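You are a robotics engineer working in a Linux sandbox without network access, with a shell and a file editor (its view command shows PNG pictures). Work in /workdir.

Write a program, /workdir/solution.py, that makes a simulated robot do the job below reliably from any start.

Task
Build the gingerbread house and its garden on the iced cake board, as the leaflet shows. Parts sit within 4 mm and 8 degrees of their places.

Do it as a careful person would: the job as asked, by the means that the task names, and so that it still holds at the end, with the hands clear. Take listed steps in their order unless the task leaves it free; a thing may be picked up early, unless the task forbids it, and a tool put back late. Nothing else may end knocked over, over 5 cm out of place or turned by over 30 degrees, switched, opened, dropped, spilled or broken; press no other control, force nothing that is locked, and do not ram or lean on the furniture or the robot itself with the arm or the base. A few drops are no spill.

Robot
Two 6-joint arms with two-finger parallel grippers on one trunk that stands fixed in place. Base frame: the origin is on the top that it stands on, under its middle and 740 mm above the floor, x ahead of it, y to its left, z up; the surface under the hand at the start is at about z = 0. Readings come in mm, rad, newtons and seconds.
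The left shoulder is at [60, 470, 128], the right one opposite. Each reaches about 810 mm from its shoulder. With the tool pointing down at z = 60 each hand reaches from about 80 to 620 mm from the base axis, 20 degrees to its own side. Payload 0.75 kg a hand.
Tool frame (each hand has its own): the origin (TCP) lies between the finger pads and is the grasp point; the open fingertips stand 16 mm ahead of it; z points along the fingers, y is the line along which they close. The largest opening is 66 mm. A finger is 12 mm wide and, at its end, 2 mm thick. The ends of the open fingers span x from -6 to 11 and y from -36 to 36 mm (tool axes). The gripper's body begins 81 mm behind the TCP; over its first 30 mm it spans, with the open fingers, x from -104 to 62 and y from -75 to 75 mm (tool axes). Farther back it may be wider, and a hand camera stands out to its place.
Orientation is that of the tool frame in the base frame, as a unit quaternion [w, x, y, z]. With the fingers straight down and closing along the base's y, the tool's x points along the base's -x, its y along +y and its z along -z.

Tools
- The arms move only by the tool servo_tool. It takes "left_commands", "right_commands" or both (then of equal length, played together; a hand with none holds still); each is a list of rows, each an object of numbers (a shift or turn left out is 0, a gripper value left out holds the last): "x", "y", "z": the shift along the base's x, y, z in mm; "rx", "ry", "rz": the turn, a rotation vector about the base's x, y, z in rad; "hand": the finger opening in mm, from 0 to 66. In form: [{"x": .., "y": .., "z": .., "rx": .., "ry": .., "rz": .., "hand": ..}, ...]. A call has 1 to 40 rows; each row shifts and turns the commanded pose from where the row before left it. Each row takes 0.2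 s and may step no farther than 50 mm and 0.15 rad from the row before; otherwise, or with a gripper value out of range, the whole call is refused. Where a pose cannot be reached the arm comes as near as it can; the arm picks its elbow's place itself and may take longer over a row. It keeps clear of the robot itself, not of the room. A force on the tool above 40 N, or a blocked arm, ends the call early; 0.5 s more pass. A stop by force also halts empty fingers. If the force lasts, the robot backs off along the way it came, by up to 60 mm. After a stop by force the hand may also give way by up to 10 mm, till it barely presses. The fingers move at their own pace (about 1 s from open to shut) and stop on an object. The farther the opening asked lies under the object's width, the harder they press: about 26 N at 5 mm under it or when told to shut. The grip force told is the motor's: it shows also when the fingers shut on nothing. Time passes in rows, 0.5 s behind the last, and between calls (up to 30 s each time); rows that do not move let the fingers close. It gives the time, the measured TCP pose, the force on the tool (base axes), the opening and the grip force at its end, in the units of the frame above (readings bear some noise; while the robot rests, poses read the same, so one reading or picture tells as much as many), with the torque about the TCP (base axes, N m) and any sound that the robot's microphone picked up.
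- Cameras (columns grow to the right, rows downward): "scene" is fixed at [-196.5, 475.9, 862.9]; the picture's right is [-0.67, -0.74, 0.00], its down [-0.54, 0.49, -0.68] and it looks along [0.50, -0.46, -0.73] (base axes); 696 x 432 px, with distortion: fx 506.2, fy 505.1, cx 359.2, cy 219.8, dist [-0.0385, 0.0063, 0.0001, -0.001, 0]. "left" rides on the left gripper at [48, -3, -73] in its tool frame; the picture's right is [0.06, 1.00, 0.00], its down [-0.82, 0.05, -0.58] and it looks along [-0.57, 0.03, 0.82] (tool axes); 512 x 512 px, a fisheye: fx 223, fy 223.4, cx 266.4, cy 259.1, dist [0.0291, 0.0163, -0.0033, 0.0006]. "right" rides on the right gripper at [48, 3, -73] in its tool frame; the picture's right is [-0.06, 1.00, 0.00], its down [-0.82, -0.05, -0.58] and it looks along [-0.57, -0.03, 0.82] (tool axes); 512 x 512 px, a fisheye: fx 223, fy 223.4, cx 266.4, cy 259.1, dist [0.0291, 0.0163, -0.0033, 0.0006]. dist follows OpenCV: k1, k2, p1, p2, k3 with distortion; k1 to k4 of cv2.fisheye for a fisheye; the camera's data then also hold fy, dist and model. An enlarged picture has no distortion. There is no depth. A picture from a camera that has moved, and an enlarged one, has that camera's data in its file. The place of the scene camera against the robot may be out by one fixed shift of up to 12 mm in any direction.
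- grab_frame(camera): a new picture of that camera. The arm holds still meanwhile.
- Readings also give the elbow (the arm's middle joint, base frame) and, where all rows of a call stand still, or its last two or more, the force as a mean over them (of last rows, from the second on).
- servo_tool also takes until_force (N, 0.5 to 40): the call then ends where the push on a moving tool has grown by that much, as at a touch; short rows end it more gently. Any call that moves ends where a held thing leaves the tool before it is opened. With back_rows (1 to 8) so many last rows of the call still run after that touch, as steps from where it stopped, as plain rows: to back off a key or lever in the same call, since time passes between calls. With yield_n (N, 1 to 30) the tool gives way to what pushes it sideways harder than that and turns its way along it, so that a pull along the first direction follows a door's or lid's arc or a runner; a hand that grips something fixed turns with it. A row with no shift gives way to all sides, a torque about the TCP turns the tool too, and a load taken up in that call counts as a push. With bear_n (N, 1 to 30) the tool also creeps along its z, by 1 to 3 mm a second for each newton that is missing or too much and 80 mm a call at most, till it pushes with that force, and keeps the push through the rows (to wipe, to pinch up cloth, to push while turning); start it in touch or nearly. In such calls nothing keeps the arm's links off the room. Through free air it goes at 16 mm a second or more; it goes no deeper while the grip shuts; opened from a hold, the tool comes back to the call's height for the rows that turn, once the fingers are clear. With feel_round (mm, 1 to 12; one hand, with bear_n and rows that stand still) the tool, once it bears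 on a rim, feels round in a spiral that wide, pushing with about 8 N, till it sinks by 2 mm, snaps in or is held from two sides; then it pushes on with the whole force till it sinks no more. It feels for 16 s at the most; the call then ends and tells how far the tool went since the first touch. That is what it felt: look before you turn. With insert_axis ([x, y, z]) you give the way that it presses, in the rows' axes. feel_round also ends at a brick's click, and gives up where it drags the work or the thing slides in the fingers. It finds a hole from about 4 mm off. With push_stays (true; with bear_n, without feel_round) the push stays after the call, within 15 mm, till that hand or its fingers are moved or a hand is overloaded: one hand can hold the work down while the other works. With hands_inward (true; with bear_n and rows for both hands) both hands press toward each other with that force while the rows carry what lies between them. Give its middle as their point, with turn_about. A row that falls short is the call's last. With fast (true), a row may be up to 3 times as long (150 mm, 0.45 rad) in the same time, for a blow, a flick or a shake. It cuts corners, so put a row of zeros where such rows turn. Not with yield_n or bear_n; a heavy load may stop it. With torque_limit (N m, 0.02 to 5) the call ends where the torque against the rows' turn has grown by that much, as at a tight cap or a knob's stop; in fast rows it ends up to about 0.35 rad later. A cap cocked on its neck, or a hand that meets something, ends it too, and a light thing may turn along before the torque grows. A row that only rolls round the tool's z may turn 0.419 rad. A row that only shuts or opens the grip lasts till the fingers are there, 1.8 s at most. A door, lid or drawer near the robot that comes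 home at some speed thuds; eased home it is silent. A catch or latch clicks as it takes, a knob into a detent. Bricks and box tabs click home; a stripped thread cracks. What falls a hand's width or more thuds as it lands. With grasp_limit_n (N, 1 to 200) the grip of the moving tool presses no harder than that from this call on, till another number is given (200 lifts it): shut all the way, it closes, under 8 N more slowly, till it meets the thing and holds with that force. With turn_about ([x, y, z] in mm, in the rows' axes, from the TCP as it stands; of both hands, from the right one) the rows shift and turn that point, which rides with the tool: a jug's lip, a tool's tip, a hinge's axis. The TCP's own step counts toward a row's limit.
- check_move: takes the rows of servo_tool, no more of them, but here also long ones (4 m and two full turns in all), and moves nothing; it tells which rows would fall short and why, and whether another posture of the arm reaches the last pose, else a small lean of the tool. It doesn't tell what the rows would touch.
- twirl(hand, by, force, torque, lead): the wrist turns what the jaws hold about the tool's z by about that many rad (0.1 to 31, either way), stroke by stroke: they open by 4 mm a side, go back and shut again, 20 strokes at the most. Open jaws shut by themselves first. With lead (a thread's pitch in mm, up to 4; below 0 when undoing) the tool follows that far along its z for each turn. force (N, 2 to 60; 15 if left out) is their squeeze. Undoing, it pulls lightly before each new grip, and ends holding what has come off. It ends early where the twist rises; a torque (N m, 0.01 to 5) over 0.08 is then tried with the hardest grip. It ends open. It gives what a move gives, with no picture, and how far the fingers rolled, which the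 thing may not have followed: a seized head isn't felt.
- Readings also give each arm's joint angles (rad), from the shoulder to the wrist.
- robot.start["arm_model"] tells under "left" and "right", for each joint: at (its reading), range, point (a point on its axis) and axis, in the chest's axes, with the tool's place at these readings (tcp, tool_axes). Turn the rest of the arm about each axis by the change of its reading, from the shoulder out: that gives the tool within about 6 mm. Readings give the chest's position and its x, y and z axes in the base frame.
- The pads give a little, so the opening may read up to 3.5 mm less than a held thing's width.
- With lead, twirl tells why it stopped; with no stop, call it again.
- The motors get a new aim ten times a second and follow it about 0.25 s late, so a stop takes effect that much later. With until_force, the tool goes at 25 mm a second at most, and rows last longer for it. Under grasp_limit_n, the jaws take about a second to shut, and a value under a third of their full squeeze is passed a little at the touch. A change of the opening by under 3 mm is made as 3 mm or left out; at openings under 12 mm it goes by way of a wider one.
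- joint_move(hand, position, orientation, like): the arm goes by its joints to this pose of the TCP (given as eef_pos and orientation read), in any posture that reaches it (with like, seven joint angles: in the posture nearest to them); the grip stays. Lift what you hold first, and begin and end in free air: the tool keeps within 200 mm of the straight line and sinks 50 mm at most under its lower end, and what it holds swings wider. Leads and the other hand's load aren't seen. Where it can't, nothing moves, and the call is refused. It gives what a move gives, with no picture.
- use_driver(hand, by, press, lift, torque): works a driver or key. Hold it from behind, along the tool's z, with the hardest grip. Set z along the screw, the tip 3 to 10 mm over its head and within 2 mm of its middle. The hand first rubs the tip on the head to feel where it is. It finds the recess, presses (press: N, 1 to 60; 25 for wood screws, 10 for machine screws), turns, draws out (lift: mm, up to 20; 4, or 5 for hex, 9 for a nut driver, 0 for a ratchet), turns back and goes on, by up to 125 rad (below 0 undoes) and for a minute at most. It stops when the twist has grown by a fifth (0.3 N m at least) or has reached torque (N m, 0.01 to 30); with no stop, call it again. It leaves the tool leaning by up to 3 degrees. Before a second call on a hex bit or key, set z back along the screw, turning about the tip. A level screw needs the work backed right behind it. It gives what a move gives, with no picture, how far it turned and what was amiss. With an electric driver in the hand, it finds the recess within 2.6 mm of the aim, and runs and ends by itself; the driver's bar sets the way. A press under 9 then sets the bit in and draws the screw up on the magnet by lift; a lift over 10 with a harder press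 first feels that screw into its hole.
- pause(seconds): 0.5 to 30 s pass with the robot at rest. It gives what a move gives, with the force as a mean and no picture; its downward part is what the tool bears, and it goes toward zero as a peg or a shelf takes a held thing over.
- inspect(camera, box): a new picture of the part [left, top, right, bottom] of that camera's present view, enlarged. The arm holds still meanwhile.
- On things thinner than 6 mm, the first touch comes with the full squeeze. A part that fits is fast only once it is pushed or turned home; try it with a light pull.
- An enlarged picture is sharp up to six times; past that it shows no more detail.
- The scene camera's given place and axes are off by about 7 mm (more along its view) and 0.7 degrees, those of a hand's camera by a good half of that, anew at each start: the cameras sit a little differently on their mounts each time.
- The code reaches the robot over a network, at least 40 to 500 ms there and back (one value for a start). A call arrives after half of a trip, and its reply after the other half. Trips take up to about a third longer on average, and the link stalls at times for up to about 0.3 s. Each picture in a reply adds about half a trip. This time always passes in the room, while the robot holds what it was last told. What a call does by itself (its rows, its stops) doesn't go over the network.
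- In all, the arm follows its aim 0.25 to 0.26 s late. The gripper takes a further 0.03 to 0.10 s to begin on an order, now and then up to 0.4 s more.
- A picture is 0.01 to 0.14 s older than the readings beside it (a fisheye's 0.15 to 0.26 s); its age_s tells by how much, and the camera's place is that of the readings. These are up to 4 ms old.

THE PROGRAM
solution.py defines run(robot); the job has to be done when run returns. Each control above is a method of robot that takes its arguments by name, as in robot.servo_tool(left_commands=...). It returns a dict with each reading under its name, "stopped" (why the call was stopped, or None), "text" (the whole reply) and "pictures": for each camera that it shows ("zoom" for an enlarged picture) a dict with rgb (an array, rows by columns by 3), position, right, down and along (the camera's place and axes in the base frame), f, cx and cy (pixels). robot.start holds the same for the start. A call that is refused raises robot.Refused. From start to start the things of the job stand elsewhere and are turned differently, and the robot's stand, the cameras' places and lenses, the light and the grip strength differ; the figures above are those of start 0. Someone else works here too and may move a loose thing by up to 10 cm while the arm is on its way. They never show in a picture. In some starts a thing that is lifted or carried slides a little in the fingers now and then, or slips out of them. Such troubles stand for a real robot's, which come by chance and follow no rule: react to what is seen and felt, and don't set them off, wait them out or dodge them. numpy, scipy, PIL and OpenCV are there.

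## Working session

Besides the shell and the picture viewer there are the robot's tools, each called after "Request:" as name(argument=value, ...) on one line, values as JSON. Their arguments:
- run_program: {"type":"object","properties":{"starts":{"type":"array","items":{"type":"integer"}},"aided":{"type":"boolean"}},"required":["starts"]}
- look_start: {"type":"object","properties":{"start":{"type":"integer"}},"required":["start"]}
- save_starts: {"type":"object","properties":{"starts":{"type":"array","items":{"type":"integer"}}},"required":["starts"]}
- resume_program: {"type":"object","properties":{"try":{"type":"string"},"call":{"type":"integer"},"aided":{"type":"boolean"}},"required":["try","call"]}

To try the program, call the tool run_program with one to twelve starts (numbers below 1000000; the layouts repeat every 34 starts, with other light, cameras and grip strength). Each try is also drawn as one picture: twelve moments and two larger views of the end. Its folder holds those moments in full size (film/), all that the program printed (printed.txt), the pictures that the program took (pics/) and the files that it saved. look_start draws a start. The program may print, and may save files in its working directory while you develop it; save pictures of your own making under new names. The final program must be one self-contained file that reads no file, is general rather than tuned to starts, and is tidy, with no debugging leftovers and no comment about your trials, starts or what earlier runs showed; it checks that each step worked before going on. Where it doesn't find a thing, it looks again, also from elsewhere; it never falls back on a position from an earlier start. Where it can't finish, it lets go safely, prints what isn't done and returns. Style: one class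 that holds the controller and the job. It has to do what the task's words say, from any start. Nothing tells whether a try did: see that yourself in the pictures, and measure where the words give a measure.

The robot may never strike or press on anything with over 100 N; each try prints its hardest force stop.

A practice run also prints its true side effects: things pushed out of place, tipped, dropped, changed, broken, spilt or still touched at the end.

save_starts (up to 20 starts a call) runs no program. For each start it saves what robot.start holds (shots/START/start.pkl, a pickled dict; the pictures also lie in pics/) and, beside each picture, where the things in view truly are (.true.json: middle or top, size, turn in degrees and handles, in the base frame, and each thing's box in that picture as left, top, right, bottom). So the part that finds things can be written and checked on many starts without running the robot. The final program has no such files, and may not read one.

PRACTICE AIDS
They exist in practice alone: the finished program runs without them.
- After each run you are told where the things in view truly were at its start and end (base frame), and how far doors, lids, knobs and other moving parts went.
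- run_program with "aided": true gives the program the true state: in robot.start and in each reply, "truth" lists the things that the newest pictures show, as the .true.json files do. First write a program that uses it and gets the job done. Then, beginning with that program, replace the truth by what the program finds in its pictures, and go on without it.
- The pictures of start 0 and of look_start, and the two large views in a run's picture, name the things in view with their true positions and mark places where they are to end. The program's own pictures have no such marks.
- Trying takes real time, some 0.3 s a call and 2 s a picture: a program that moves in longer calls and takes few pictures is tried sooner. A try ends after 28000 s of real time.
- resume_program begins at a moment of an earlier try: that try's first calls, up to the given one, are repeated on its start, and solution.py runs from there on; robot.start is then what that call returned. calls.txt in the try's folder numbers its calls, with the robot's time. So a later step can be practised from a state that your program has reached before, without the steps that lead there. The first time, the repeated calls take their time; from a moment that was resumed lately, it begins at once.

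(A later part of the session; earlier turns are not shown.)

```bash
cd /workdir && cat src/job.py
```

```text
from world import *
from plan import *
from find import *

# ---------------------------------------------------------------- the controller and the job

ROW_KEYS = ('x', 'y', 'z', 'rx', 'ry', 'rz')
DRIFT = spread(0.6, 0.2)
GRIP_FORCE, LIFT, ATTEMPTS = 16.0, 22 * UP, 6
SURVEYS = [[('left', 290, 290), ('right', 290, -290)], [('left', 300, 50), ('right', 260, -50)],
           [('left', 170, 170), ('right', 170, -170)], [('left', 330, 400), ('right', 330, -400)]]
SAG, FRICTION = np.radians([[0, 1.03, 0.45, 0, 0, 0], [0.19, 1.02, 0.52, 0.21, 0.26, 0.2]])
PECKS = [(0, 0), (0, 0), (0.7, 0.7), (-0.7, -0.7), (0.7, -0.7), (-0.7, 0.7), (0, 0)]
UNSEEN = placed(solid((OTHER, [block((60, 500), (-500, 500), (0, 122))])), np.eye(4))


def read_pose(reply, hand):
    w, x, y, z = reply[hand + '_orientation']
    return frame(reply[hand + '_eef_pos'], Rotation.from_quat([x, y, z, w]).as_matrix())


def friction_lag(hand, q, sliding):
    """About how far the joints' readings trail their commands; sliding runs from -1, backwards, to 1, forwards."""
    load = np.radians([0, loads(hand, q)[1] - 7, 0, 0, 0, 0])
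    return SAG + 0.14 * load - 0.75 * sliding * (FRICTION + 0.08 * load)


def misfit(sort, T, goal):
    """How far a part at T lies from a goal, in mm and degrees, whichever way round it fits best."""
    return min(((np.linalg.norm(carry(T, sort.body.middle) - carry(goal @ twin, sort.body.middle)),
                 np.degrees(np.linalg.norm(gap(T, goal @ twin)[3:]))) for twin in sort.twins), key=lambda miss: miss[1])


def sits(part, goal):
    """Whether a part on the board is at its goal, with something to spare."""
    mm, degrees = misfit(part.sort, part.local, goal)
    return mm < 3.3 and degrees < 6.5


class Builder:
    """Builds the gingerbread house and its garden with both arms, guided by the two hand cameras."""

    def __init__(self, robot):
        self.robot = robot
        self.kinds = make_kinds()
        self.belief = Record(P=np.zeros((0, 0)), nodes=[], views=[])
        self.hands = {name: self.new_hand(name) for name in SIDE}
        self.board = add_node(self.belief, None, np.eye(4), spread(1, 1), name='board', body=board_body(), found=False)
        names = [step.name for step in LEAFLET]
        self.parts = [add_node(self.belief, None, np.eye(4), spread(1, 1), name=name, sort=self.kinds[name],
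                               body=self.kinds[name].body, found=False, goal=None, rise=LIFT) for name in names]
        self.holders, self.hazards = [], [ROOM, UNSEEN]

    def new_hand(self, name):
        belief, read = self.belief, read_pose(self.robot.start, name)
        mount = inverse(read) @ as_view(self.robot.start['pictures'][name]).read
        doubt = np.radians([2.5] * 6 + [0.1, 0.3, 0.6, 0.6])
        arm = add_node(belief, None, np.zeros(10), doubt, hand=name, q=backward(name, read))
        tool = add_node(belief, arm, np.eye(4), DRIFT)
        return Record(name=name, arm=arm, tool=tool, mount=mount, camera=add_node(belief, tool, mount, spread(3, 0.3)),
                      fingers=[add_node(belief, tool, pose(y=33 * s), body=b) for s, b in zip((1, -1), FINGERS)],
                      width=66.0, load=None, grasp=None, tint=None, command=None, aim=arm.q,
                      sliding=np.zeros(6), close_in=False)

    def other(self, hand):
        return self.hands[OTHER_HAND[hand.name]]

    # ------------------------------------------------------------ where things are

    def joints(self, name, T):
        """The joint readings at which a hand's tool is truly at the poses T."""
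        hand = self.hands[name]
        q = backward(name, T @ inverse(hand.tool.local))
        return q - (error_shares(name, q) @ hand.arm.local if q.ndim == 1 else hand.arm.local[:6])

    def tool_at(self, hand, q):
        """The tool's true pose at the joint readings q."""
        return forward(hand.name, q + error_shares(hand.name, q) @ hand.arm.local) @ hand.tool.local

    def bodies(self, hand, q=None):
        """The gripper, the forearm and the load of a hand, as they are or at other joint readings."""
        frames = links(hand.name, (hand.arm.q if q is None else q) + hand.arm.local[:6])
        T = hand.tool.T if q is None else frames[6]
        load = [placed(hand.load.body, T @ hand.load.local)] if hand.load else []
        return hand_at(T, hand.width) + [placed(FOREARM_BODY, frames[2])] + load

    def standing(self, but=None):
        """All that stands on the table."""
        held = [hand.load for hand in self.hands.values()]
        return self.holders + [thing for thing in [self.board] + self.parts
                               if thing.found and not any(thing is other for other in held + [but])]

    def set_down(self, thing, T, sigma):
        """Takes a thing to stand at T on the table, whatever was believed of it before."""
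        thing.parent, thing.local, thing.found = None, T, True
        loosen(self.belief, thing, sigma, keep=0)
        settle(self.belief)

    def obstacles(self, hand):
        return self.hazards + self.standing() + self.bodies(self.other(hand))

    def in_sight(self, hand):
        """All that a hand's camera may see."""
        other = self.other(hand)
        loads_held = [each.load for each in (hand, other) if each.load]
        return self.standing() + loads_held + hand.fingers + self.bodies(other)[:4]

    # ------------------------------------------------------------ moving

    def note(self, reply, moved):
        """Follows the hands to their poses as read; what was known of a reading's own error fades with the way gone."""
        for hand in self.hands.values():
            q = backward(hand.name, read_pose(reply, hand.name))
            keep = np.exp(-np.linalg.norm(q - hand.arm.q) / 0.35 - (0.03 if hand is moved else 0.005))
            hand.arm.q, hand.tool.local = q, nudged(np.eye(4), keep * gap(np.eye(4), hand.tool.local))
            loosen(self.belief, hand.tool, DRIFT * np.sqrt(1 - keep ** 2), keep=keep)
            hand.width = reply[hand.name + '_width']
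            for finger, side in zip(hand.fingers, (1, -1)):
                finger.local = pose(y=side * hand.width / 2)
        settle(self.belief)

    def take_command(self, hand):
        """Sets the arm's commanded pose, which all rows build on, to a known one that leaves the arm where it is."""
        q = hand.arm.q - friction_lag(hand.name, hand.arm.q, 0)
        T = forward(hand.name, q)
        x, y, z, w = Rotation.from_matrix(T[:3, :3]).as_quat().tolist()
        reply = self.robot.joint_move(hand=hand.name, position=T[:3, 3].tolist(), orientation=[w, x, y, z],
                                      like=np.insert(q, 2, 0).tolist())
        self.note(reply, hand)
        hand.command, hand.aim, hand.sliding = T, hand.arm.q, np.zeros(6)

    def send(self, hand, rows, **options):
        reply = self.robot.servo_tool(**{hand.name + '_commands': rows}, **options)
        self.note(reply, hand)
        self.say('text', [line for line in reply['text'].split('\n') if line.split(':')[0] not in reply]) #DEV
        if reply['stopped']:
            for each in self.hands.values():
                self.take_command(each)
            raise RuntimeError('a move was stopped: %s' % reply['stopped'])

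    def drive(self, hand, postures):
        """Leads the joints' readings through postures, one a row, with commands that make up for most of the friction."""
        rows = []
        for q in postures:
            hand.sliding = np.clip(hand.sliding + (q - hand.aim) / (0.15 * FRICTION), -1, 1)
            command = forward(hand.name, q - friction_lag(hand.name, q, hand.sliding))
            step = gap(hand.command, command)
            count = int(max(np.linalg.norm(step[:3]) / 48, np.linalg.norm(step[3:]) / 0.145)) + 1
            rows += [dict(zip(ROW_KEYS, (step / count).tolist()))] * count
            hand.command, hand.aim = command, q
        rows.append({'x': 0.0})
        for k in range(0, len(rows), 40):
            self.send(hand, rows[k:k + 40])

    def leg(self, hand, start, end, pace):
        """Postures from start to end, up to pace mm apart, that slow down toward both."""
        length = np.abs((end - start) * JOINT_LEVERS * [1, 1, 1, 1.2, 1.1, 2.4]).max()
        count = int(1.5 * length / pace) + 2
        return [start + (end - start) * (3 - 2 * t) * t * t for t in np.linspace(0, 1, count + 1)[1:]]

    def way_to(self, hand, q, margin=14.0):
        return find_way(hand.name, hand.aim, q, lambda at: self.bodies(hand, at), self.obstacles(hand), margin)

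    def follow(self, hand, way):
        self.say('way', hand.name, len(way), np.degrees(way[-1]).round()) #DEV
        self.drive(hand, [at for a, b in zip([hand.aim] + way, way) for at in self.leg(hand, a, b, 36)])

    def travel(self, hand, q):
        """Goes to a posture by a way that keeps clear of everything."""
        way = self.way_to(hand, q) or self.way_to(hand, q, 5.0)
        if way is None:
            raise RuntimeError('no free way for the %s hand' % hand.name)
        self.follow(hand, way)

    def slide(self, hand, T, pace):
        """Moves the tool along a straight line."""
        start = self.tool_at(hand, hand.aim)
        step = gap(start, T)
        count = int(max(np.linalg.norm(step[:3]), 150 * np.linalg.norm(step[3:])) / pace) + 1
        self.drive(hand, [self.joints(hand.name, nudged(start, step * (k + 1) / count)) for k in range(count)])

    def steer(self, hand, T, point, way):
        """A short move along way that also makes up for how far a point on the tool lies aside of its place at T."""
        tilt = gap(hand.tool.T, T)[3:]
        tilt *= 0.7 * max(0.0, 1 - 0.005 / max(np.linalg.norm(tilt), 1e-9))
        miss = carry(T, point) - carry(hand.tool.T, point)
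        start = self.tool_at(hand, hand.aim) @ pose(*point)
        step = np.r_[0.8 * miss + 0.2 * way * (miss @ way), tilt]
        self.slide(hand, nudged(start, step) @ pose(*-point), 3)

    def approach(self, hand, T, point, way, tolerance):
        """Comes to T along way in ever shorter steps, till a point on the tool lies within tolerance sideways.

        Gives False where something is in the way."""
        due, lost = None, 0.0
        for _ in range(16):
            miss = carry(T, point) - carry(hand.tool.T, point)
            ahead = miss @ way
            aside = np.linalg.norm(miss - ahead * way)
            lost = 0.0 if due is None else max(0.0, lost + ahead - due)
            self.say('  app %.2f lost %.1f' % (ahead, lost), (miss - ahead * way).round(2), np.degrees(gap(hand.tool.T, T)[3:]).round(2), self.robot.last.get(hand.name + '_ft_force')) #DEV
            if -2 < ahead < 1.5 and aside < tolerance or lost > 6:
                break
            left = 0.45 * ahead - 0.5 if ahead > -0.7 else 7
            due = left + 0.4 * abs(ahead - left)
            self.steer(hand, pose(*-left * way) @ T, point, way)
        return lost <= 6

    def relax(self, hand):
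        """Takes back whatever the arm presses with, so that it stays where it is by friction alone."""
        hand.aim, hand.sliding = hand.arm.q, np.zeros(6)
        self.drive(hand, [hand.aim])

    def grip(self, hand, width):
        self.send(hand, [{'hand': float(width)}, {'x': 0.0}], grasp_limit_n=GRIP_FORCE)

    def rest(self, hand):
        if np.abs(hand.aim - REST[hand.name]).max() > 0.05:
            self.travel(hand, REST[hand.name])

    # ------------------------------------------------------------ looking

    def picture(self, hand, points=None):
        """A picture of a hand's camera, enlarged round some points if they fill only a part of it."""
        box = None
        if points is not None:
            local = carry(inverse(hand.camera.T), points)
            pixels = project(as_view(self.robot.start['pictures'][hand.name]), local)
            half = np.clip(np.ptp(pixels, axis=0).max() / 2 + 10, 44, 150)
            middle = np.clip((pixels.min(0) + pixels.max(0)) / 2, half, 512 - half)
            box = np.r_[middle - half, middle + half].round().astype(int).tolist() if half < 150 else None
        if box:
            shot = self.robot.inspect(camera=hand.name, box=box)['pictures']['zoom']
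        else:
            shot = self.robot.grab_frame(camera=hand.name)['pictures'][hand.name]
        view = as_view(shot, white_of(shot['rgb']) if hand.tint is None else hand.tint)
        view.camera, view.hand = hand.camera, hand
        self.belief.views = [old for old in self.belief.views if old.hand is not hand] + [view]
        settle(self.belief)
        return view

    def measure(self, views, *things, least=0.4):
        """Finds things in the views, near where they are believed to be, and takes that in; tells whether they fit."""
        pairs = [(view, thing, self.in_sight(view.hand)) for view in views for thing in things]
        step, quality = search(self.belief, pairs)
        before = things[0].T #DEV
        lines = [] #DEV
        if quality >= least:
            shift(self.belief, step)
            lines = refine(self.belief, pairs, step)
        self.seen(views, things[0], quality, lines, before) #DEV
        return quality >= least

    def spot(self, hands, part, views=None):
        """Measures a part in close views; if it is not as believed, it is first sought more widely in whole pictures."""
        if self.measure(views or self.close_views(hands, part), part, least=0.6):
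            return True
        holder = next((hand for hand in self.hands.values() if hand.load is part), None)
        if holder:
            self.doubt_grip(holder, spread(5, 0.3, 5, 2, 15, 2))
        else:
            loosen(self.belief, part, spread(3, 3, 3, 7, 3, 7), axes=part.local[:3, :3])
        if not self.measure([self.picture(hand) for hand in hands], part):
            return False
        loosen(self.belief, part, spread(0.7, 1.5))
        return self.measure(self.close_views(hands, part), part)

    def close_views(self, hands, part, more=()):
        """Pictures of a part, and of more points; a hand that holds it finds out how far it gives between the fingers."""
        views = [self.picture(hand, np.vstack([self.around(part), *more])) for hand in hands]
        for hand, view in zip(hands, views):
            if hand.load is part:
                axis, middle = part.local[1, :3], carry(inverse(part.local), PINCH)
                share = min((hand.width + 1) / hand.grasp.width, 1.0)
                trial, copy = on_trial(part.body, part.T, spread(1.5, 2))
                pair = (pinned(view), copy, [copy if thing is part else thing for thing in self.in_sight(hand)])
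                for reach in (7, 4):
                    copy.body = squashed(part.sort.body, share, axis, middle)
                    shift(trial, search(trial, [pair], 300)[0])
                    share = min(share * (1 + widening(find_edges(outline(*pair), reach), axis, 0.4 / hand.grasp.width)), 1.0)
                part.body = squashed(part.sort.body, share, axis, middle)
< truncated lines 282-345 >
...               hand.tint = white_in(view, self.board, self.in_sight(hand))
                self.measure([view], *hand.fingers, least=0.6)
                loosen(self.belief, hand.camera, spread(0.7, 0.2))
            if good in (2, 4):
                self.grip(hand, 20)
                self.measure([self.picture(hand, carry(hand.tool.T, block((-12, 12), (-25, 25), (-15, 20))))],
                             *hand.fingers, least=0.7)
                self.grip(hand, 66)
        self.say('CAL', hand.name, good, hand.tint, np.degrees(hand.arm.local), gap(hand.mount, hand.camera.local) * [1, 1, 1, 57, 57, 57]) #DEV
        if good < 3:
            raise RuntimeError('the %s camera does not make out the board' % hand.name)

    def take_stock(self):
        """Finds anew all the parts that are not in place, looking from more and more places while one is missing."""
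        for hand in self.hands.values():
            self.rest(hand)
        loose = [part for part in self.parts if part.goal is None]
        for part in loose:
            part.found = False
        self.holders, self.hazards = [holder for holder in self.holders if holder.parent is None], [ROOM, UNSEEN]
        views = []
        for surveys in SURVEYS:
            for name, x, y in surveys:
                views += self.survey(self.hands[name], np.array([x, y, 30.0]))
                self.rest(self.hands[name])
            known = [thing for thing in [self.board] + self.parts if thing.found]
            guessed = find_parts(views, [part.sort for part in loose], known)
            self.dump_survey(views, guessed) #DEV
            if len(guessed) == len(loose):
                break
        for guess in guessed:
            part = next(part for part in loose if part.sort is guess.sort and not part.found)
            self.set_down(part, guess.T, spread(2, 2, 2, 2, 2, 120 / part.body.half[0]))
            part.rise = LIFT
            self.say('FOUND', part.name, part.T[:3, 3].round(), 'yaw %.0f up %.2f score %.2f gain %d' % (heading(part.T), part.T[2, 2], guess.score, guess.gain)) #DEV
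            if guess.holder:
                self.holders.append(add_node(self.belief, part, np.eye(4), body=guess.holder))
        self.hazards = [ROOM]

    # ------------------------------------------------------------ handling a part

    def around(self, part, T=None):
        return carry(part.T if T is None else T, part.body.corners)

    def reach_for(self, hand, part, grasp):
        """Closes a hand on a part, standing or in the other hand, with two looks at it on the way in."""
        self.grip(hand, opening(grasp.width))
        first = stand_off(part.T @ grasp.T, hand.width, [part])
        self.travel(hand, self.joints(hand.name, backed(part.T @ grasp.T, first)))
        hand.close_in = True
        if part.parent is None:
            loosen(self.belief, part, spread(2.5, 2.5, 1.5, 0.7, 0.7, 1.5))
        for back in (first - 23, 0):
            if not self.spot([hand], part):
                part.found = False
                raise RuntimeError('the %s is not where it was' % part.name)
            if not self.approach(hand, backed(part.T @ grasp.T, back), PINCH, hand.tool.T[:3, 2], 1.5 if back else 0.7):
                grasp.cost += 2
                raise RuntimeError('the fingers do not get round the %s' % part.name)
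        slip = gap(part.T @ grasp.T, hand.tool.T) #DEV
        self.grip(hand, 0)
        self.say('grasped', hand.width, grasp.width, slip[:3].round(2), np.degrees(slip[3:]).round(2)) #DEV
        if not grasp.width - 4.5 < hand.width < grasp.width + 2.5:
            grasp.cost += 2
            part.found = False
            raise RuntimeError('the fingers did not shut on the %s' % part.name)
        for holder in self.holders:
            if holder.parent is part:
                holder.parent, holder.local = None, holder.T
        miss = gap(np.eye(4), inverse(part.T @ grasp.T) @ hand.tool.T) * [1, 0, 1, 0, 1, 0]
        part.parent, part.local, part.goal = hand.tool, inverse(grasp.T @ nudged(np.eye(4), miss)), None
        hand.load, hand.grasp = part, grasp
        self.doubt_grip(hand, spread(0.7, 0.4, 0.7, 1.5, 1.5, 1), keep=0)

    def doubt_grip(self, hand, sigma, keep=1.0):
        loosen(self.belief, hand.load, sigma, keep=keep, pivot=carry(inverse(hand.load.local), PINCH))
        settle(self.belief)

    def check_grip(self, hands):
        """Finds out with the hands' cameras how the part lies in the first of them, even if it has slid."""
        self.doubt_grip(hands[0], spread(1.5, 0.3, 1.5, 1, 3, 1))
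        if not self.spot(hands, hands[0].load):
            raise RuntimeError('the %s is not in the hand as it was' % hands[0].load.name)

    def let_go(self, hand):
        """Opens the fingers and draws the hand back."""
        self.relax(hand)
        if hand.load:
            hand.load.body, hand.load = hand.load.sort.body, None
        self.grip(hand, opening(hand.width + 1))
        self.slide(hand, backed(hand.tool.T, stand_off(hand.tool.T, hand.width, [part for part in self.parts if part.found])), 6)
        hand.close_in = False

    def lift(self, hand):
        self.slide(hand, raised(hand.tool.T, 1, hand.load.rise), 3)
        hand.close_in = False

    def hand_over(self, giver, where, grasp):
        taker, part = self.other(giver), giver.load
        self.rest(taker)
        self.travel(giver, self.joints(giver.name, where @ inverse(part.local)))
        self.check_grip([giver])
        self.reach_for(taker, part, grasp)
        taker.close_in = False
        self.let_go(giver)

    def seat_of(self, part, goal):
        """A part's place on the board, moved along with the parts that it joins, as they truly stand."""
        points, moved = [], []
        for other in self.neighbours(part, goal):
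            local = carry(inverse(goal) @ other.goal, other.body.dots)
            near = other.body.dots[distances(part.body, local, 4) < 4]
            points, moved = points + list(carry(other.goal, near)), moved + list(carry(other.local, near))
        if not points:
            return self.board.T @ goal
        (a, at), (b, to) = ((p - p.mean(0), p.mean(0)) for p in (np.array(points) * [1, 1, 0], np.array(moved) * [1, 1, 0]))
        yaw = np.degrees(np.arctan2(np.cross(a, b)[:, 2].sum(), (a * b).sum()))
        return self.board.T @ pose(*to, yaw) @ pose(*-at) @ goal

    def neighbours(self, part, goal):
        return [other for other in self.parts if other is not part and other.goal is not None
                and clearance([placed(part.body, goal)], [placed(other.body, other.goal)], 3) < 2]

    def look_at_work(self, hands, part, goal):
        """Measures the board, the parts that a part joins and the part itself; tells whether the part is seen."""
        views = self.close_views(hands, part, [self.around(part, self.board.T @ goal)])
        for view in views:
            self.measure([view], self.board)
        for other in self.neighbours(part, goal):
            self.measure(views, other)
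        return self.spot(hands, part, views)

    def fit(self, hand, step, goal, short):
        """Leads the part in the hand into its place, to short mm before it, and lets go."""
        part, helper, up = hand.load, self.other(hand), self.board.T[:3, :3] @ step.up
        sideways = np.linalg.svd([up])[2][1:]

        def tool_for(height, offset=(0, 0)):
            return raised(self.seat_of(part, goal), 1, height * up + offset @ sideways) @ inverse(part.local)

        def left_to_go():
            return self.around(part) - self.around(part, self.seat_of(part, goal))

        def height():
            return left_to_go().mean(0) @ up

        self.rest(helper)
        self.travel(hand, self.joints(hand.name, tool_for(step.depth + 18)))
        stroke = [body for T in (tool_for(0), backed(tool_for(0), STAND_OFF)) for body in hand_at(T, 30)]
        foot = part.body.dots[np.argsort(carry(goal, part.body.dots)[:, 2])[:len(part.body.dots) // 2:12]]
        marks = carry(raised(self.board.T @ goal, step.depth + 3, up), foot)
        lookers = [hand] + [helper] * (not helper.load and self.watch(helper, marks, hand.camera.T[:3, 3], stroke))
        self.check_grip(lookers)
        self.look_at_work(lookers, part, goal)
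        level, part.rise, hand.close_in = step.depth + 2, (step.depth + 8) * up, True
        for attempt, offset in enumerate(PECKS):
            point = part.local[:3, 3]
            self.approach(hand, tool_for(level + 7), point, -up, 1.5)
            self.doubt_grip(hand, spread(0.3, 0.4))
            self.look_at_work(lookers, part, goal)
            lost = 0.0 if self.approach(hand, tool_for(level, offset), point, -up, 0.45) else np.inf
            for _ in range(40):
                before = height()
                if lost > 3 or before < (short + 1 if short else -1):
                    break
                self.steer(hand, tool_for(before - 3, offset), point, -up)
                lost = max(0.0, lost + 2 - 1.5 * (before - height()))
                miss = gap(self.seat_of(part, goal), part.T) #DEV
                self.say('  down lost %.1f h %.1f' % (lost, height()), (miss[:3] - up * (miss[:3] @ up)).round(2), np.degrees(miss[3:]).round(2), self.robot.last.get(hand.name + '_ft_force')) #DEV
            self.doubt_grip(hand, spread(0.7, 0.3, 0.7, 1, 3, 1))
            for other in self.neighbours(part, goal):
                loosen(self.belief, other, spread(0.5, 0.7))
            self.relax(hand)
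            seen = self.look_at_work(lookers, part, goal)
            self.say('DOWN', attempt, seen, 'height %.1f top %.1f' % (height(), left_to_go()[:, 2].max())) #DEV
            if height() < short + 2.5 and left_to_go()[:, 2].max() < short + 3.5:
                break
            level = min(height(), step.depth) + 2 if left_to_go()[:, 2].max() < height() + 2 else step.depth + 2
            self.slide(hand, raised(hand.tool.T, max(level + 10 - height(), 12), up), 3)
            self.doubt_grip(hand, spread(0.4, 0.2, 0.4, 0.7, 1, 0.4))
        else:
            raise RuntimeError('the %s does not go in' % part.name)
        reparent(self.belief, part, self.board)
        part.local = nudged(part.local, np.r_[0, 0, goal[2, 3] - part.local[2, 3], 0, 0, 0])
        loosen(self.belief, part, spread(0.7, 0.7, 1 + short / 2, 1.5, 1.5, 1.5))
        for other in self.neighbours(part, goal):
            loosen(self.belief, other, spread(0.5, 0.7))
        self.let_go(hand)
        part.found = self.look_at_work(lookers, part, goal)
        self.say('PLACED', part.name, 'attempt', attempt, part.found, 'miss %.2f mm %.2f deg' % misfit(part.sort, part.local, goal)) #DEV
        if not part.found or not sits(part, goal):
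            raise RuntimeError('the %s does not sit in its place' % part.name)
        part.goal = goal

    # ------------------------------------------------------------ the job

    def route_for(self, part, step):
        """The legs by which a part gets to its place on the board; the last tells which way round and how deep."""
        shorts, up = (0, 4, 8) if part.name == 'pointed tree' else (0,), self.board.T[:3, :3] @ step.up
        ends = [(step.place @ twin, short) for twin in part.sort.twins for short in shorts]
        goals = [(raised(self.board.T @ goal, short, up), (step.depth + 10 - short) * up, short / 4) for goal, short in ends]
        hands = [hand.name for hand in self.hands.values() if hand.load is None or hand.load is part]
        held = next(((hand.name, Record(T=inverse(part.local), width=hand.grasp.width, cost=0.0, fits=True))
                     for hand in self.hands.values() if hand.load is part), None)
        route = plan_route(part.sort, (part.T, part.rise, 0), goals, self.hazards + self.standing(part), self.joints, hands, held)
        if route:
            route[-1].goal, route[-1].short = next(end for end, (T, _, _) in zip(ends, goals) if T is route[-1].end)
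        return route

    def put(self, step):
        """Takes a part to its place on the board, by way of the other hand where that is needed."""
        free = [part for part in self.parts if part.name == step.name and part.goal is None]
        if not any(part.parent for part in free) and not all(part.found for part in free):
            self.take_stock()
        routes = [(self.route_for(part, step), part) for part in [part for part in free if part.parent] or free if part.found]
        routes = [(route, part) for route, part in routes if route]
        if not routes:
            raise RuntimeError('no %s is found within reach' % step.name)
        route, part = min(routes, key=lambda each: each[0][0].cost)
        self.say('ROUTE', part.name, [(leg.hand, (leg.grasp.T @ np.r_[PINCH, 1])[:3].round(), leg.grasp.T[:3, 2].round(2)) for leg in route], route[0].cost) #DEV
        hand = self.hands[route[0].hand]
        if hand.load is None:
            self.rest(self.other(hand))
            self.reach_for(hand, part, route[0].grasp)
            self.lift(hand)
        for leg, later in zip(route, route[1:]):
            self.hand_over(self.hands[leg.hand], leg.end, later.grasp)
        self.fit(self.hands[route[-1].hand], step, route[-1].goal, route[-1].short)

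    def recover(self):
        """After a mishap: draws the hands out of the work, and finds out what they still hold."""
        for hand in self.hands.values():
            part = hand.load
            if part and (part.parent is not hand.tool or hand.width < hand.grasp.width - 4.5):
                hand.load, part.body = None, part.sort.body
                if part.parent is hand.tool:
                    self.set_down(part, part.T, spread(5, 5))
                    part.found = False
            if hand.close_in and hand.load:
                self.relax(hand)
                self.lift(hand)
            elif hand.close_in:
                self.let_go(hand)
            if hand.load:
                part.found = True
        for part in self.parts:
            if not part.found and part.parent is self.board:
                self.set_down(part, part.T, spread(5, 5))
                part.found = False

    def do_step(self, step):
        for attempt in range(ATTEMPTS):
            try:
                if attempt:
                    self.recover()
                self.put(step)
                return True
            except (RuntimeError, self.robot.Refused) as trouble:
                print('%s: %s' % (step.name, trouble))
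                self.say('TROUBLE', step.name, trouble) #DEV
                self.trace() #DEV
        return False

    def build(self):
        for hand in self.hands.values():
            self.take_command(hand)
        self.locate_board()
        for hand in self.hands.values():
            self.calibrate(hand)
        self.take_stock()
        for step in LEAFLET:
            if not self.do_step(step):
                break
        for hand in self.hands.values():
            self.rest(hand)
```

```bash
cd /workdir && sed -n 280,348p src/job.py
```

```text
                    share = min(share * (1 + widening(find_edges(outline(*pair), reach), axis, 0.4 / hand.grasp.width)), 1.0)
                part.body = squashed(part.sort.body, share, axis, middle)
                self.say('  squash %.3f width %.1f of %.1f' % (share, hand.width, hand.grasp.width)) #DEV
        return views

    def point_camera(self, hand, eye, target, slants=(20, 8), keep_off=(), roll=None):
        """Takes a hand's camera to eye, facing a target, if it gets there freely; its last joint may be asked to be near roll."""
        tools = sighting(eye, target, hand.mount, slants)
        postures = self.joints(hand.name, tools)
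        effort = np.abs(postures - hand.aim).sum(1) / 10 if roll is None else np.abs(postures[:, 5] - roll)
        for q in postures[np.argsort((12 - leeway(postures)).clip(0) / 4 + tools[:, 2, 2] + effort)[:3]]:
            if leeway(q) > 4 and clearance(self.bodies(hand, q), self.obstacles(hand) + list(keep_off), 25, 25) >= 25:
                way = self.way_to(hand, q)
                if way:
                    self.follow(hand, way)
                    return True
        return False

    def watch(self, hand, marks, other_eye=None, keep_off=()):
        """Takes a hand to a good place to look at marks from, if there is one."""
        screens = self.standing() + self.bodies(self.other(hand))[:4]
        return any(self.point_camera(hand, eye, marks.mean(0), keep_off=keep_off)
                   for eye in vantage_points(marks, screens, other_eye))

    def survey(self, hand, target):
        """Pictures of the table around a target, from above and from all sides that the hand gets to."""
        views = []
        for around, up in [(0, 90)] + [(angle, 58) for angle in range(0, 360, 60)]:
            if any(self.point_camera(hand, target + pose(yaw=around, pitch=-up - more)[:3, 0] * reach, target, (0, 10))
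                   for more, reach in ((0, 340), (0, 290), (10, 320), (15, 270))):
                views.append(fixed(self.picture(hand)))
        return views

    # ------------------------------------------------------------ getting ready

    def locate_board(self):
        """Looks for the board from above, from one place after another."""
        for name, x, y, z in (('left', 250, 130, 310), ('right', 250, -130, 310), ('left', 340, 40, 350), ('right', 200, -40, 350)):
            hand, board = self.hands[name], self.board
            self.rest(self.other(hand))
            if self.point_camera(hand, np.array([x, y, z]), np.array([300.0, 0, 0])):
                view = self.picture(hand)
                loosen(self.belief, board, spread(3, 3, 0, 0, 0, 1))
                if board.found and self.measure([view], board, least=0.5):
                    return
                self.set_down(board, find_board([fixed(view)], board.body), spread(15, 15, 0.5, 0.2, 0.2, 5))
                if self.measure([view], board, least=0.5):
                    return
                board.found = False
        raise RuntimeError('the board is not to be seen')

    def calibrate(self, hand):
        """Looks at the board and at the fingers from several postures, which shows the arm's and the camera's errors."""
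        self.rest(self.other(hand))
        good = 0
        for x, y, z, roll in [(250, 130, 290, 0), (230, 70, 265, 1), (340, 170, 255, -1), (230, 220, 285, 2),
                              (300, 80, 260, -2), (370, 240, 290, 1), (210, 130, 270, -1)]:
            eye = np.array([x, -SIDE[hand.name] * y, z])
            if not self.point_camera(hand, eye, carry(self.board.T, (0, 0, ICING)), (20,), roll=1.1 * roll):
                continue
            view = self.picture(hand)
            if not self.measure([view], self.board, least=0.5):
                continue
            good += 1
            if good == 1:
                hand.tint = white_in(view, self.board, self.in_sight(hand))
                self.measure([view], *hand.fingers, least=0.6)
                loosen(self.belief, hand.camera, spread(0.7, 0.2))
            if good in (2, 4):
```

```bash
cd /workdir && cat dev/devjob.py dev/main1.py dev/mk.sh
```

```text
import pickle,time,traceback,os
NAMES={'gingerbread wall':'wall','gingerbread roof':'roof','split-top tree biscuit':'split-top tree','pointed tree biscuit':'pointed tree','gingerbread fence':'fence','candy cane':'cane','chocolate door biscuit':'door'}
class Count:
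    def __init__(s,robot): s.r=robot; s.start=robot.start; s.Refused=robot.Refused; s.n=0; s.pics=0; s.last=robot.start; s.truth=robot.start.get('truth'); s.rows=[]
    def __getattr__(s,n):
        def f(**k):
            r=getattr(s.r,n)(**k); s.n+=1; s.pics+=bool(r.get('pictures')); s.last=r
            if r.get('pictures'): s.truth=r.get('truth')
            s.rows.append((n,k,{a:(b if a!='pictures' else {c:{x:y for x,y in p.items() if x!='rgb'} for c,p in (b or {}).items()}) for a,b in r.items() if a!='text'}))
            return r
        return f
LOG=open('log.txt','w'); T0=time.time()
import faulthandler,signal
def watchdog(seconds):
    faulthandler.dump_traceback_later(seconds+30,exit=True,file=LOG)
    def ring(*a): raise KeyboardInterrupt('watchdog')
    try: signal.signal(signal.SIGALRM,ring); signal.alarm(seconds)
    except ValueError: pass
np.set_printoptions(precision=2,suppress=True,linewidth=200,legacy='1.25')
def say(self,*a):
    if a[0]=='text':
        a=[l for l in a[1] if l.strip()]
        if not a: return
    print('[%d %ds]'%(self.robot.n,time.time()-T0),*a,file=LOG,flush=True)
def name_of(self,t): return getattr(t,'name','board' if t is self.board else 'finger')
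def versus(self,thing):
    """belief minus truth of a part's middle, both taken against the board"""
    tr=self.robot.truth or []; b=[t for t in tr if 'board' in t['name']]
    if b: self.true_board=b[0]
    if not hasattr(thing,'sort') or not hasattr(self,'true_board'): return ''
    B=pose(*self.true_board['centre'][:2],0,self.true_board['yaw']); me=carry(inverse(self.board.T)@thing.T,thing.body.middle)
    c=[(carry(inverse(B),t['centre']),t) for t in tr if NAMES.get(t['name'],t['name'])==thing.name]
    if not c: return ''
    p,t=min(c,key=lambda x:np.linalg.norm(x[0]-me))
    return 'err %s %.1f'%((me-p).round(1),(heading(inverse(self.board.T)@thing.T)-t['yaw']+self.true_board['yaw']+90)%180-90)
def seen(self,views,thing,quality,lines,before):
    g=gap(before,thing.T); 
    self.say('  see',''.join(v.hand.name[0] for v in views),name_of(self,thing),'q%.2f'%quality,['%d/%d %.2f'%(l.found.sum(),len(l.found),np.median(np.abs(l.offsets[l.found])) if l.found.any() else 9) for l in lines],'moved',g[:3].round(1),np.degrees(g[3:]).round(1),versus(self,thing))
    for v in views:
        if not hasattr(v,'n'): v.n=self.robot.n-(len(views)-1-[x is v for x in views].index(True)); v.im=np.ascontiguousarray(v.raw[:,:,::-1])
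        ls=[l for l in lines if l.view is v] or [outline(v,thing,self.in_sight(v.hand))]
        for l in ls:
            if not len(l.points): continue
            for k,p in enumerate(in_picture(l)[0]):
                ok=hasattr(l,'found') and l.found[k]
                cv2.circle(v.im,tuple(np.round(p*16).astype(int)),14,(0,220,0) if ok else (255,0,255) if lines else (0,0,255),-1,cv2.LINE_AA,4)
        cv2.imwrite('v%04d%s.jpg'%(v.n,v.hand.name[0]),v.im)
Builder.say=say; Builder.seen=seen
def trace(self): LOG.write(''.join(traceback.format_exc().splitlines(True)[-9:]))
def dump_survey(self,views,guessed):
    self.say('SURVEY',len(views),'views',len(guessed),'found')
    pickle.dump(dict(views=[dict(raw=v.raw,read=v.read,T=v.T,model=v.model,f=v.f,fy=v.fy,cx=v.cx,cy=v.cy,dist=v.dist,tint=v.hand.tint) for v in views],
        things=[(t.name,t.T,t.found) for t in [self.board]+self.parts],found=[([n for n,k in self.kinds.items() if k is g.sort][0],g.T) for g in guessed]),open('survey%d.pkl'%self.robot.n,'wb'))
Builder.trace=trace; Builder.dump_survey=dump_survey
_way=Builder.way_to
def way_to(self,hand,q,m=14.):
    w=_way(self,hand,q,m)
    if w is None:
        ob=self.obstacles(hand); self.say('NOWAY',m,hand.name,np.degrees(hand.aim).round(),np.degrees(q).round(),[(round(float(leeway(x))),round(clearance(self.bodies(hand,x),ob,40),1)) for x in (hand.aim,q)])
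        pickle.dump(dict(hand=hand.name,a=hand.aim,b=q,things=[placed(t.body,t.T) for t in ob],off=hand.arm.local,width=hand.width,load=hand.load and placed(hand.load.body,hand.load.local)),open('noway%d.pkl'%self.robot.n,'wb'))
    return w
Builder.way_to=way_to
def run(robot):
    watchdog(LIMIT); pickle.dump(dict(robot.start),open('start.pkl','wb')); robot=Count(robot); b=Builder(robot)
    try: b.build()
    except BaseException as e:
        traceback.print_exc(file=LOG); print('FAILED',repr(e))
    print(sum(p.goal is not None for p in b.parts),'placed',robot.n,'calls',robot.pics,'pics',round(time.time()-T0),'s'); LOG.flush(); signal.alarm(0); pickle.dump(robot.rows,open('rows.pkl','wb'))
LIMIT=3600
#!/bin/bash
# mk.sh files... -> solution.py
cd /workdir; cat src/geo.py src/vision.py src/arm.py src/world.py src/kit.py src/plan.py $(ls src/find.py 2>/dev/null) src/job.py "$@" | grep -v -E '^from (geo|vision|arm|kit|find|plan|world|job) import' > solution.py
```

```bash
cd /workdir && dev/mk.sh dev/devjob.py dev/main1.py && (time timeout 280 python3 dev/fake.py 3 270 2>&1 | tail -8)
```

```text
FAILED TypeError("measure() got multiple values for argument 'least'")
0 placed 7 calls 2 pics 0 s
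real	0m1.642s
user	0m1.288s
sys	0m0.251s
```

```bash
cd /workdir && cat dev/fake.py && grep -n "measure(" solution.py
```

```text
"""kinematic stand-in robot, no pictures of worth: only to catch hangs and crashes"""
import sys,pickle,signal,faulthandler,os
sys.path[:0]=['/workdir']
W='/workdir/tmp/fake'+sys.argv[1]; os.makedirs(W,exist_ok=True); os.chdir(W)
faulthandler.dump_traceback_later(int(sys.argv[2]),exit=True)
import solution as S, numpy as np, json
from solution import *
s=int(sys.argv[1]); st=pickle.load(open(f'/workdir/shots/{s}/start.pkl','rb')); tr={}
for c in ('scene','left','right'):
    d=json.load(open(f'/workdir/shots/{s}/pics/000_{c}.true.json'))
    for t in (d if isinstance(d,list) else d['things']): tr[(t['name'],tuple(t['centre']))]=t
st['truth']=list(tr.values())
FR=float(sys.argv[3]) if len(sys.argv)>3 else 1.0
class R:
    Refused=EOFError; start=st
    def __init__(s): s.T={h:read_pose(st,h) for h in SIDE}; s.w={h:66. for h in SIDE}; s.M={h:inverse(s.T[h])@as_view(st['pictures'][h]).read for h in SIDE}
    def rub(s,h):
        if not hasattr(s,'q'): s.q={k:backward(k,read_pose(st,k)) for k in SIDE}
        c=backward(h,s.T[h]); a,b=friction_lag(h,c,1/.75*FR),friction_lag(h,c,-1/.75*FR); s.q[h]=np.clip(s.q[h],c+a,c+b)
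    def real(s,h): s.rub(h); return forward(h,s.q[h])
    def reply(s):
        r={'stopped':None,'text':'','left_ft_force':0,'right_ft_force':0}
        for h in SIDE:
            x,y,z,w=Rotation.from_matrix(s.real(h)[:3,:3]).as_quat(); r.update({h+'_eef_pos':s.real(h)[:3,3],h+'_orientation':[w,x,y,z],h+'_width':s.w[h]})
        return r
    def joint_move(s,hand,position,orientation,like): s.T[hand]=read_pose({'a_eef_pos':position,'a_orientation':orientation},'a'); return s.reply()
    def servo_tool(s,**k):
        for h in SIDE:
            for row in k.get(h+'_commands',[]): s.T[h]=nudged(s.T[h],np.array([row.get(a,0) for a in ROW_KEYS],float)); s.rub(h); s.w[h]=row.get('hand',s.w[h]) or S.LASTW[0]
        return s.reply()
    def grab_frame(s,camera,box=None):
        C=s.real(camera)@s.M[camera]; p=dict(st['pictures'][camera],position=C[:3,3],right=C[:3,0],down=C[:3,1],along=C[:3,2]); return {'pictures':{camera:p,'zoom':p},'stopped':None}
    inspect=grab_frame
S.watchdog=lambda s:None; S.Builder.dump_survey=lambda *a:None
S.LASTW=[6]; _rf=S.Builder.reach_for
def rf(self,hand,part,grasp): S.LASTW[0]=grasp.width; return _rf(self,hand,part,grasp)
S.Builder.reach_for=rf
def measure(self,views,thing,least=0.4): return 0.9
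S.Builder.measure=measure; S.white_in=lambda *a:np.ones(3)
tb=[t for t in st['truth'] if 'board' in t['name']][0]
S.find_board=lambda v,b:pose(*tb['centre'][:2],0,tb['yaw'])
def fp(views,wanted,known):
    out=[]; wanted=list(wanted); byname={}
    for t in st['truth']+[dict(name='chimney',centre=[150,-200,0],yaw=20),dict(name='lollipop',centre=[285,-394,0],yaw=90)]:
        n=NAMES.get(t['name'],t['name']); k=S.KINDS.get(n)
        if k is not None and any(k is w for w in wanted):
            del wanted[[k is w for w in wanted].index(True)]
            T=pose(*t['centre'][:2],0 if n=='chimney' else 10 if n!='roof' else max(0,t['centre'][2]-12),t['yaw'])
            out.append(Record(sort=k,T=T@pose(-11) if n=='cane' else T,holder=k.holder,score=1,gain=1))
    return out
S.find_parts=fp; S.KINDS=make_kinds(); S.make_kinds=lambda:S.KINDS
S.fixed=lambda v:v
S.run(R())
1472:    def measure(self, views, *things, least=0.4):
1486:        if self.measure(views or self.close_views(hands, part), part, least=0.6):
1493:        if not self.measure([self.picture(hand) for hand in hands], part):
1496:        return self.measure(self.close_views(hands, part), part)
1553:                if board.found and self.measure([view], board, least=0.5):
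1556:                if self.measure([view], board, least=0.5):
1571:            if not self.measure([view], self.board, least=0.5):
1576:                self.measure([view], *hand.fingers, least=0.6)
1580:                self.measure([self.picture(hand, carry(hand.tool.T, block((-12, 12), (-25, 25), (-15, 20))))],
1702:            self.measure([view], self.board)
1704:            self.measure(views, other)
```

```bash
cd /workdir && sed -i 's/^def measure(self,views,thing,least=0.4): return 0.9/def measure(self,views,*things,least=0.4): return True/' dev/fake.py && (time timeout 280 python3 dev/fake.py 3 270 2>&1 | tail -8) & cd /workdir; sleep 1; (timeout 280 python3 dev/fake.py 7 270 2>&1 | tail -8); wait
```

```text
17 placed 877 calls 236 pics 73 s
17 placed 965 calls 253 pics 91 s
real	1m14.233s
user	1m10.214s
sys	0m0.844s
```

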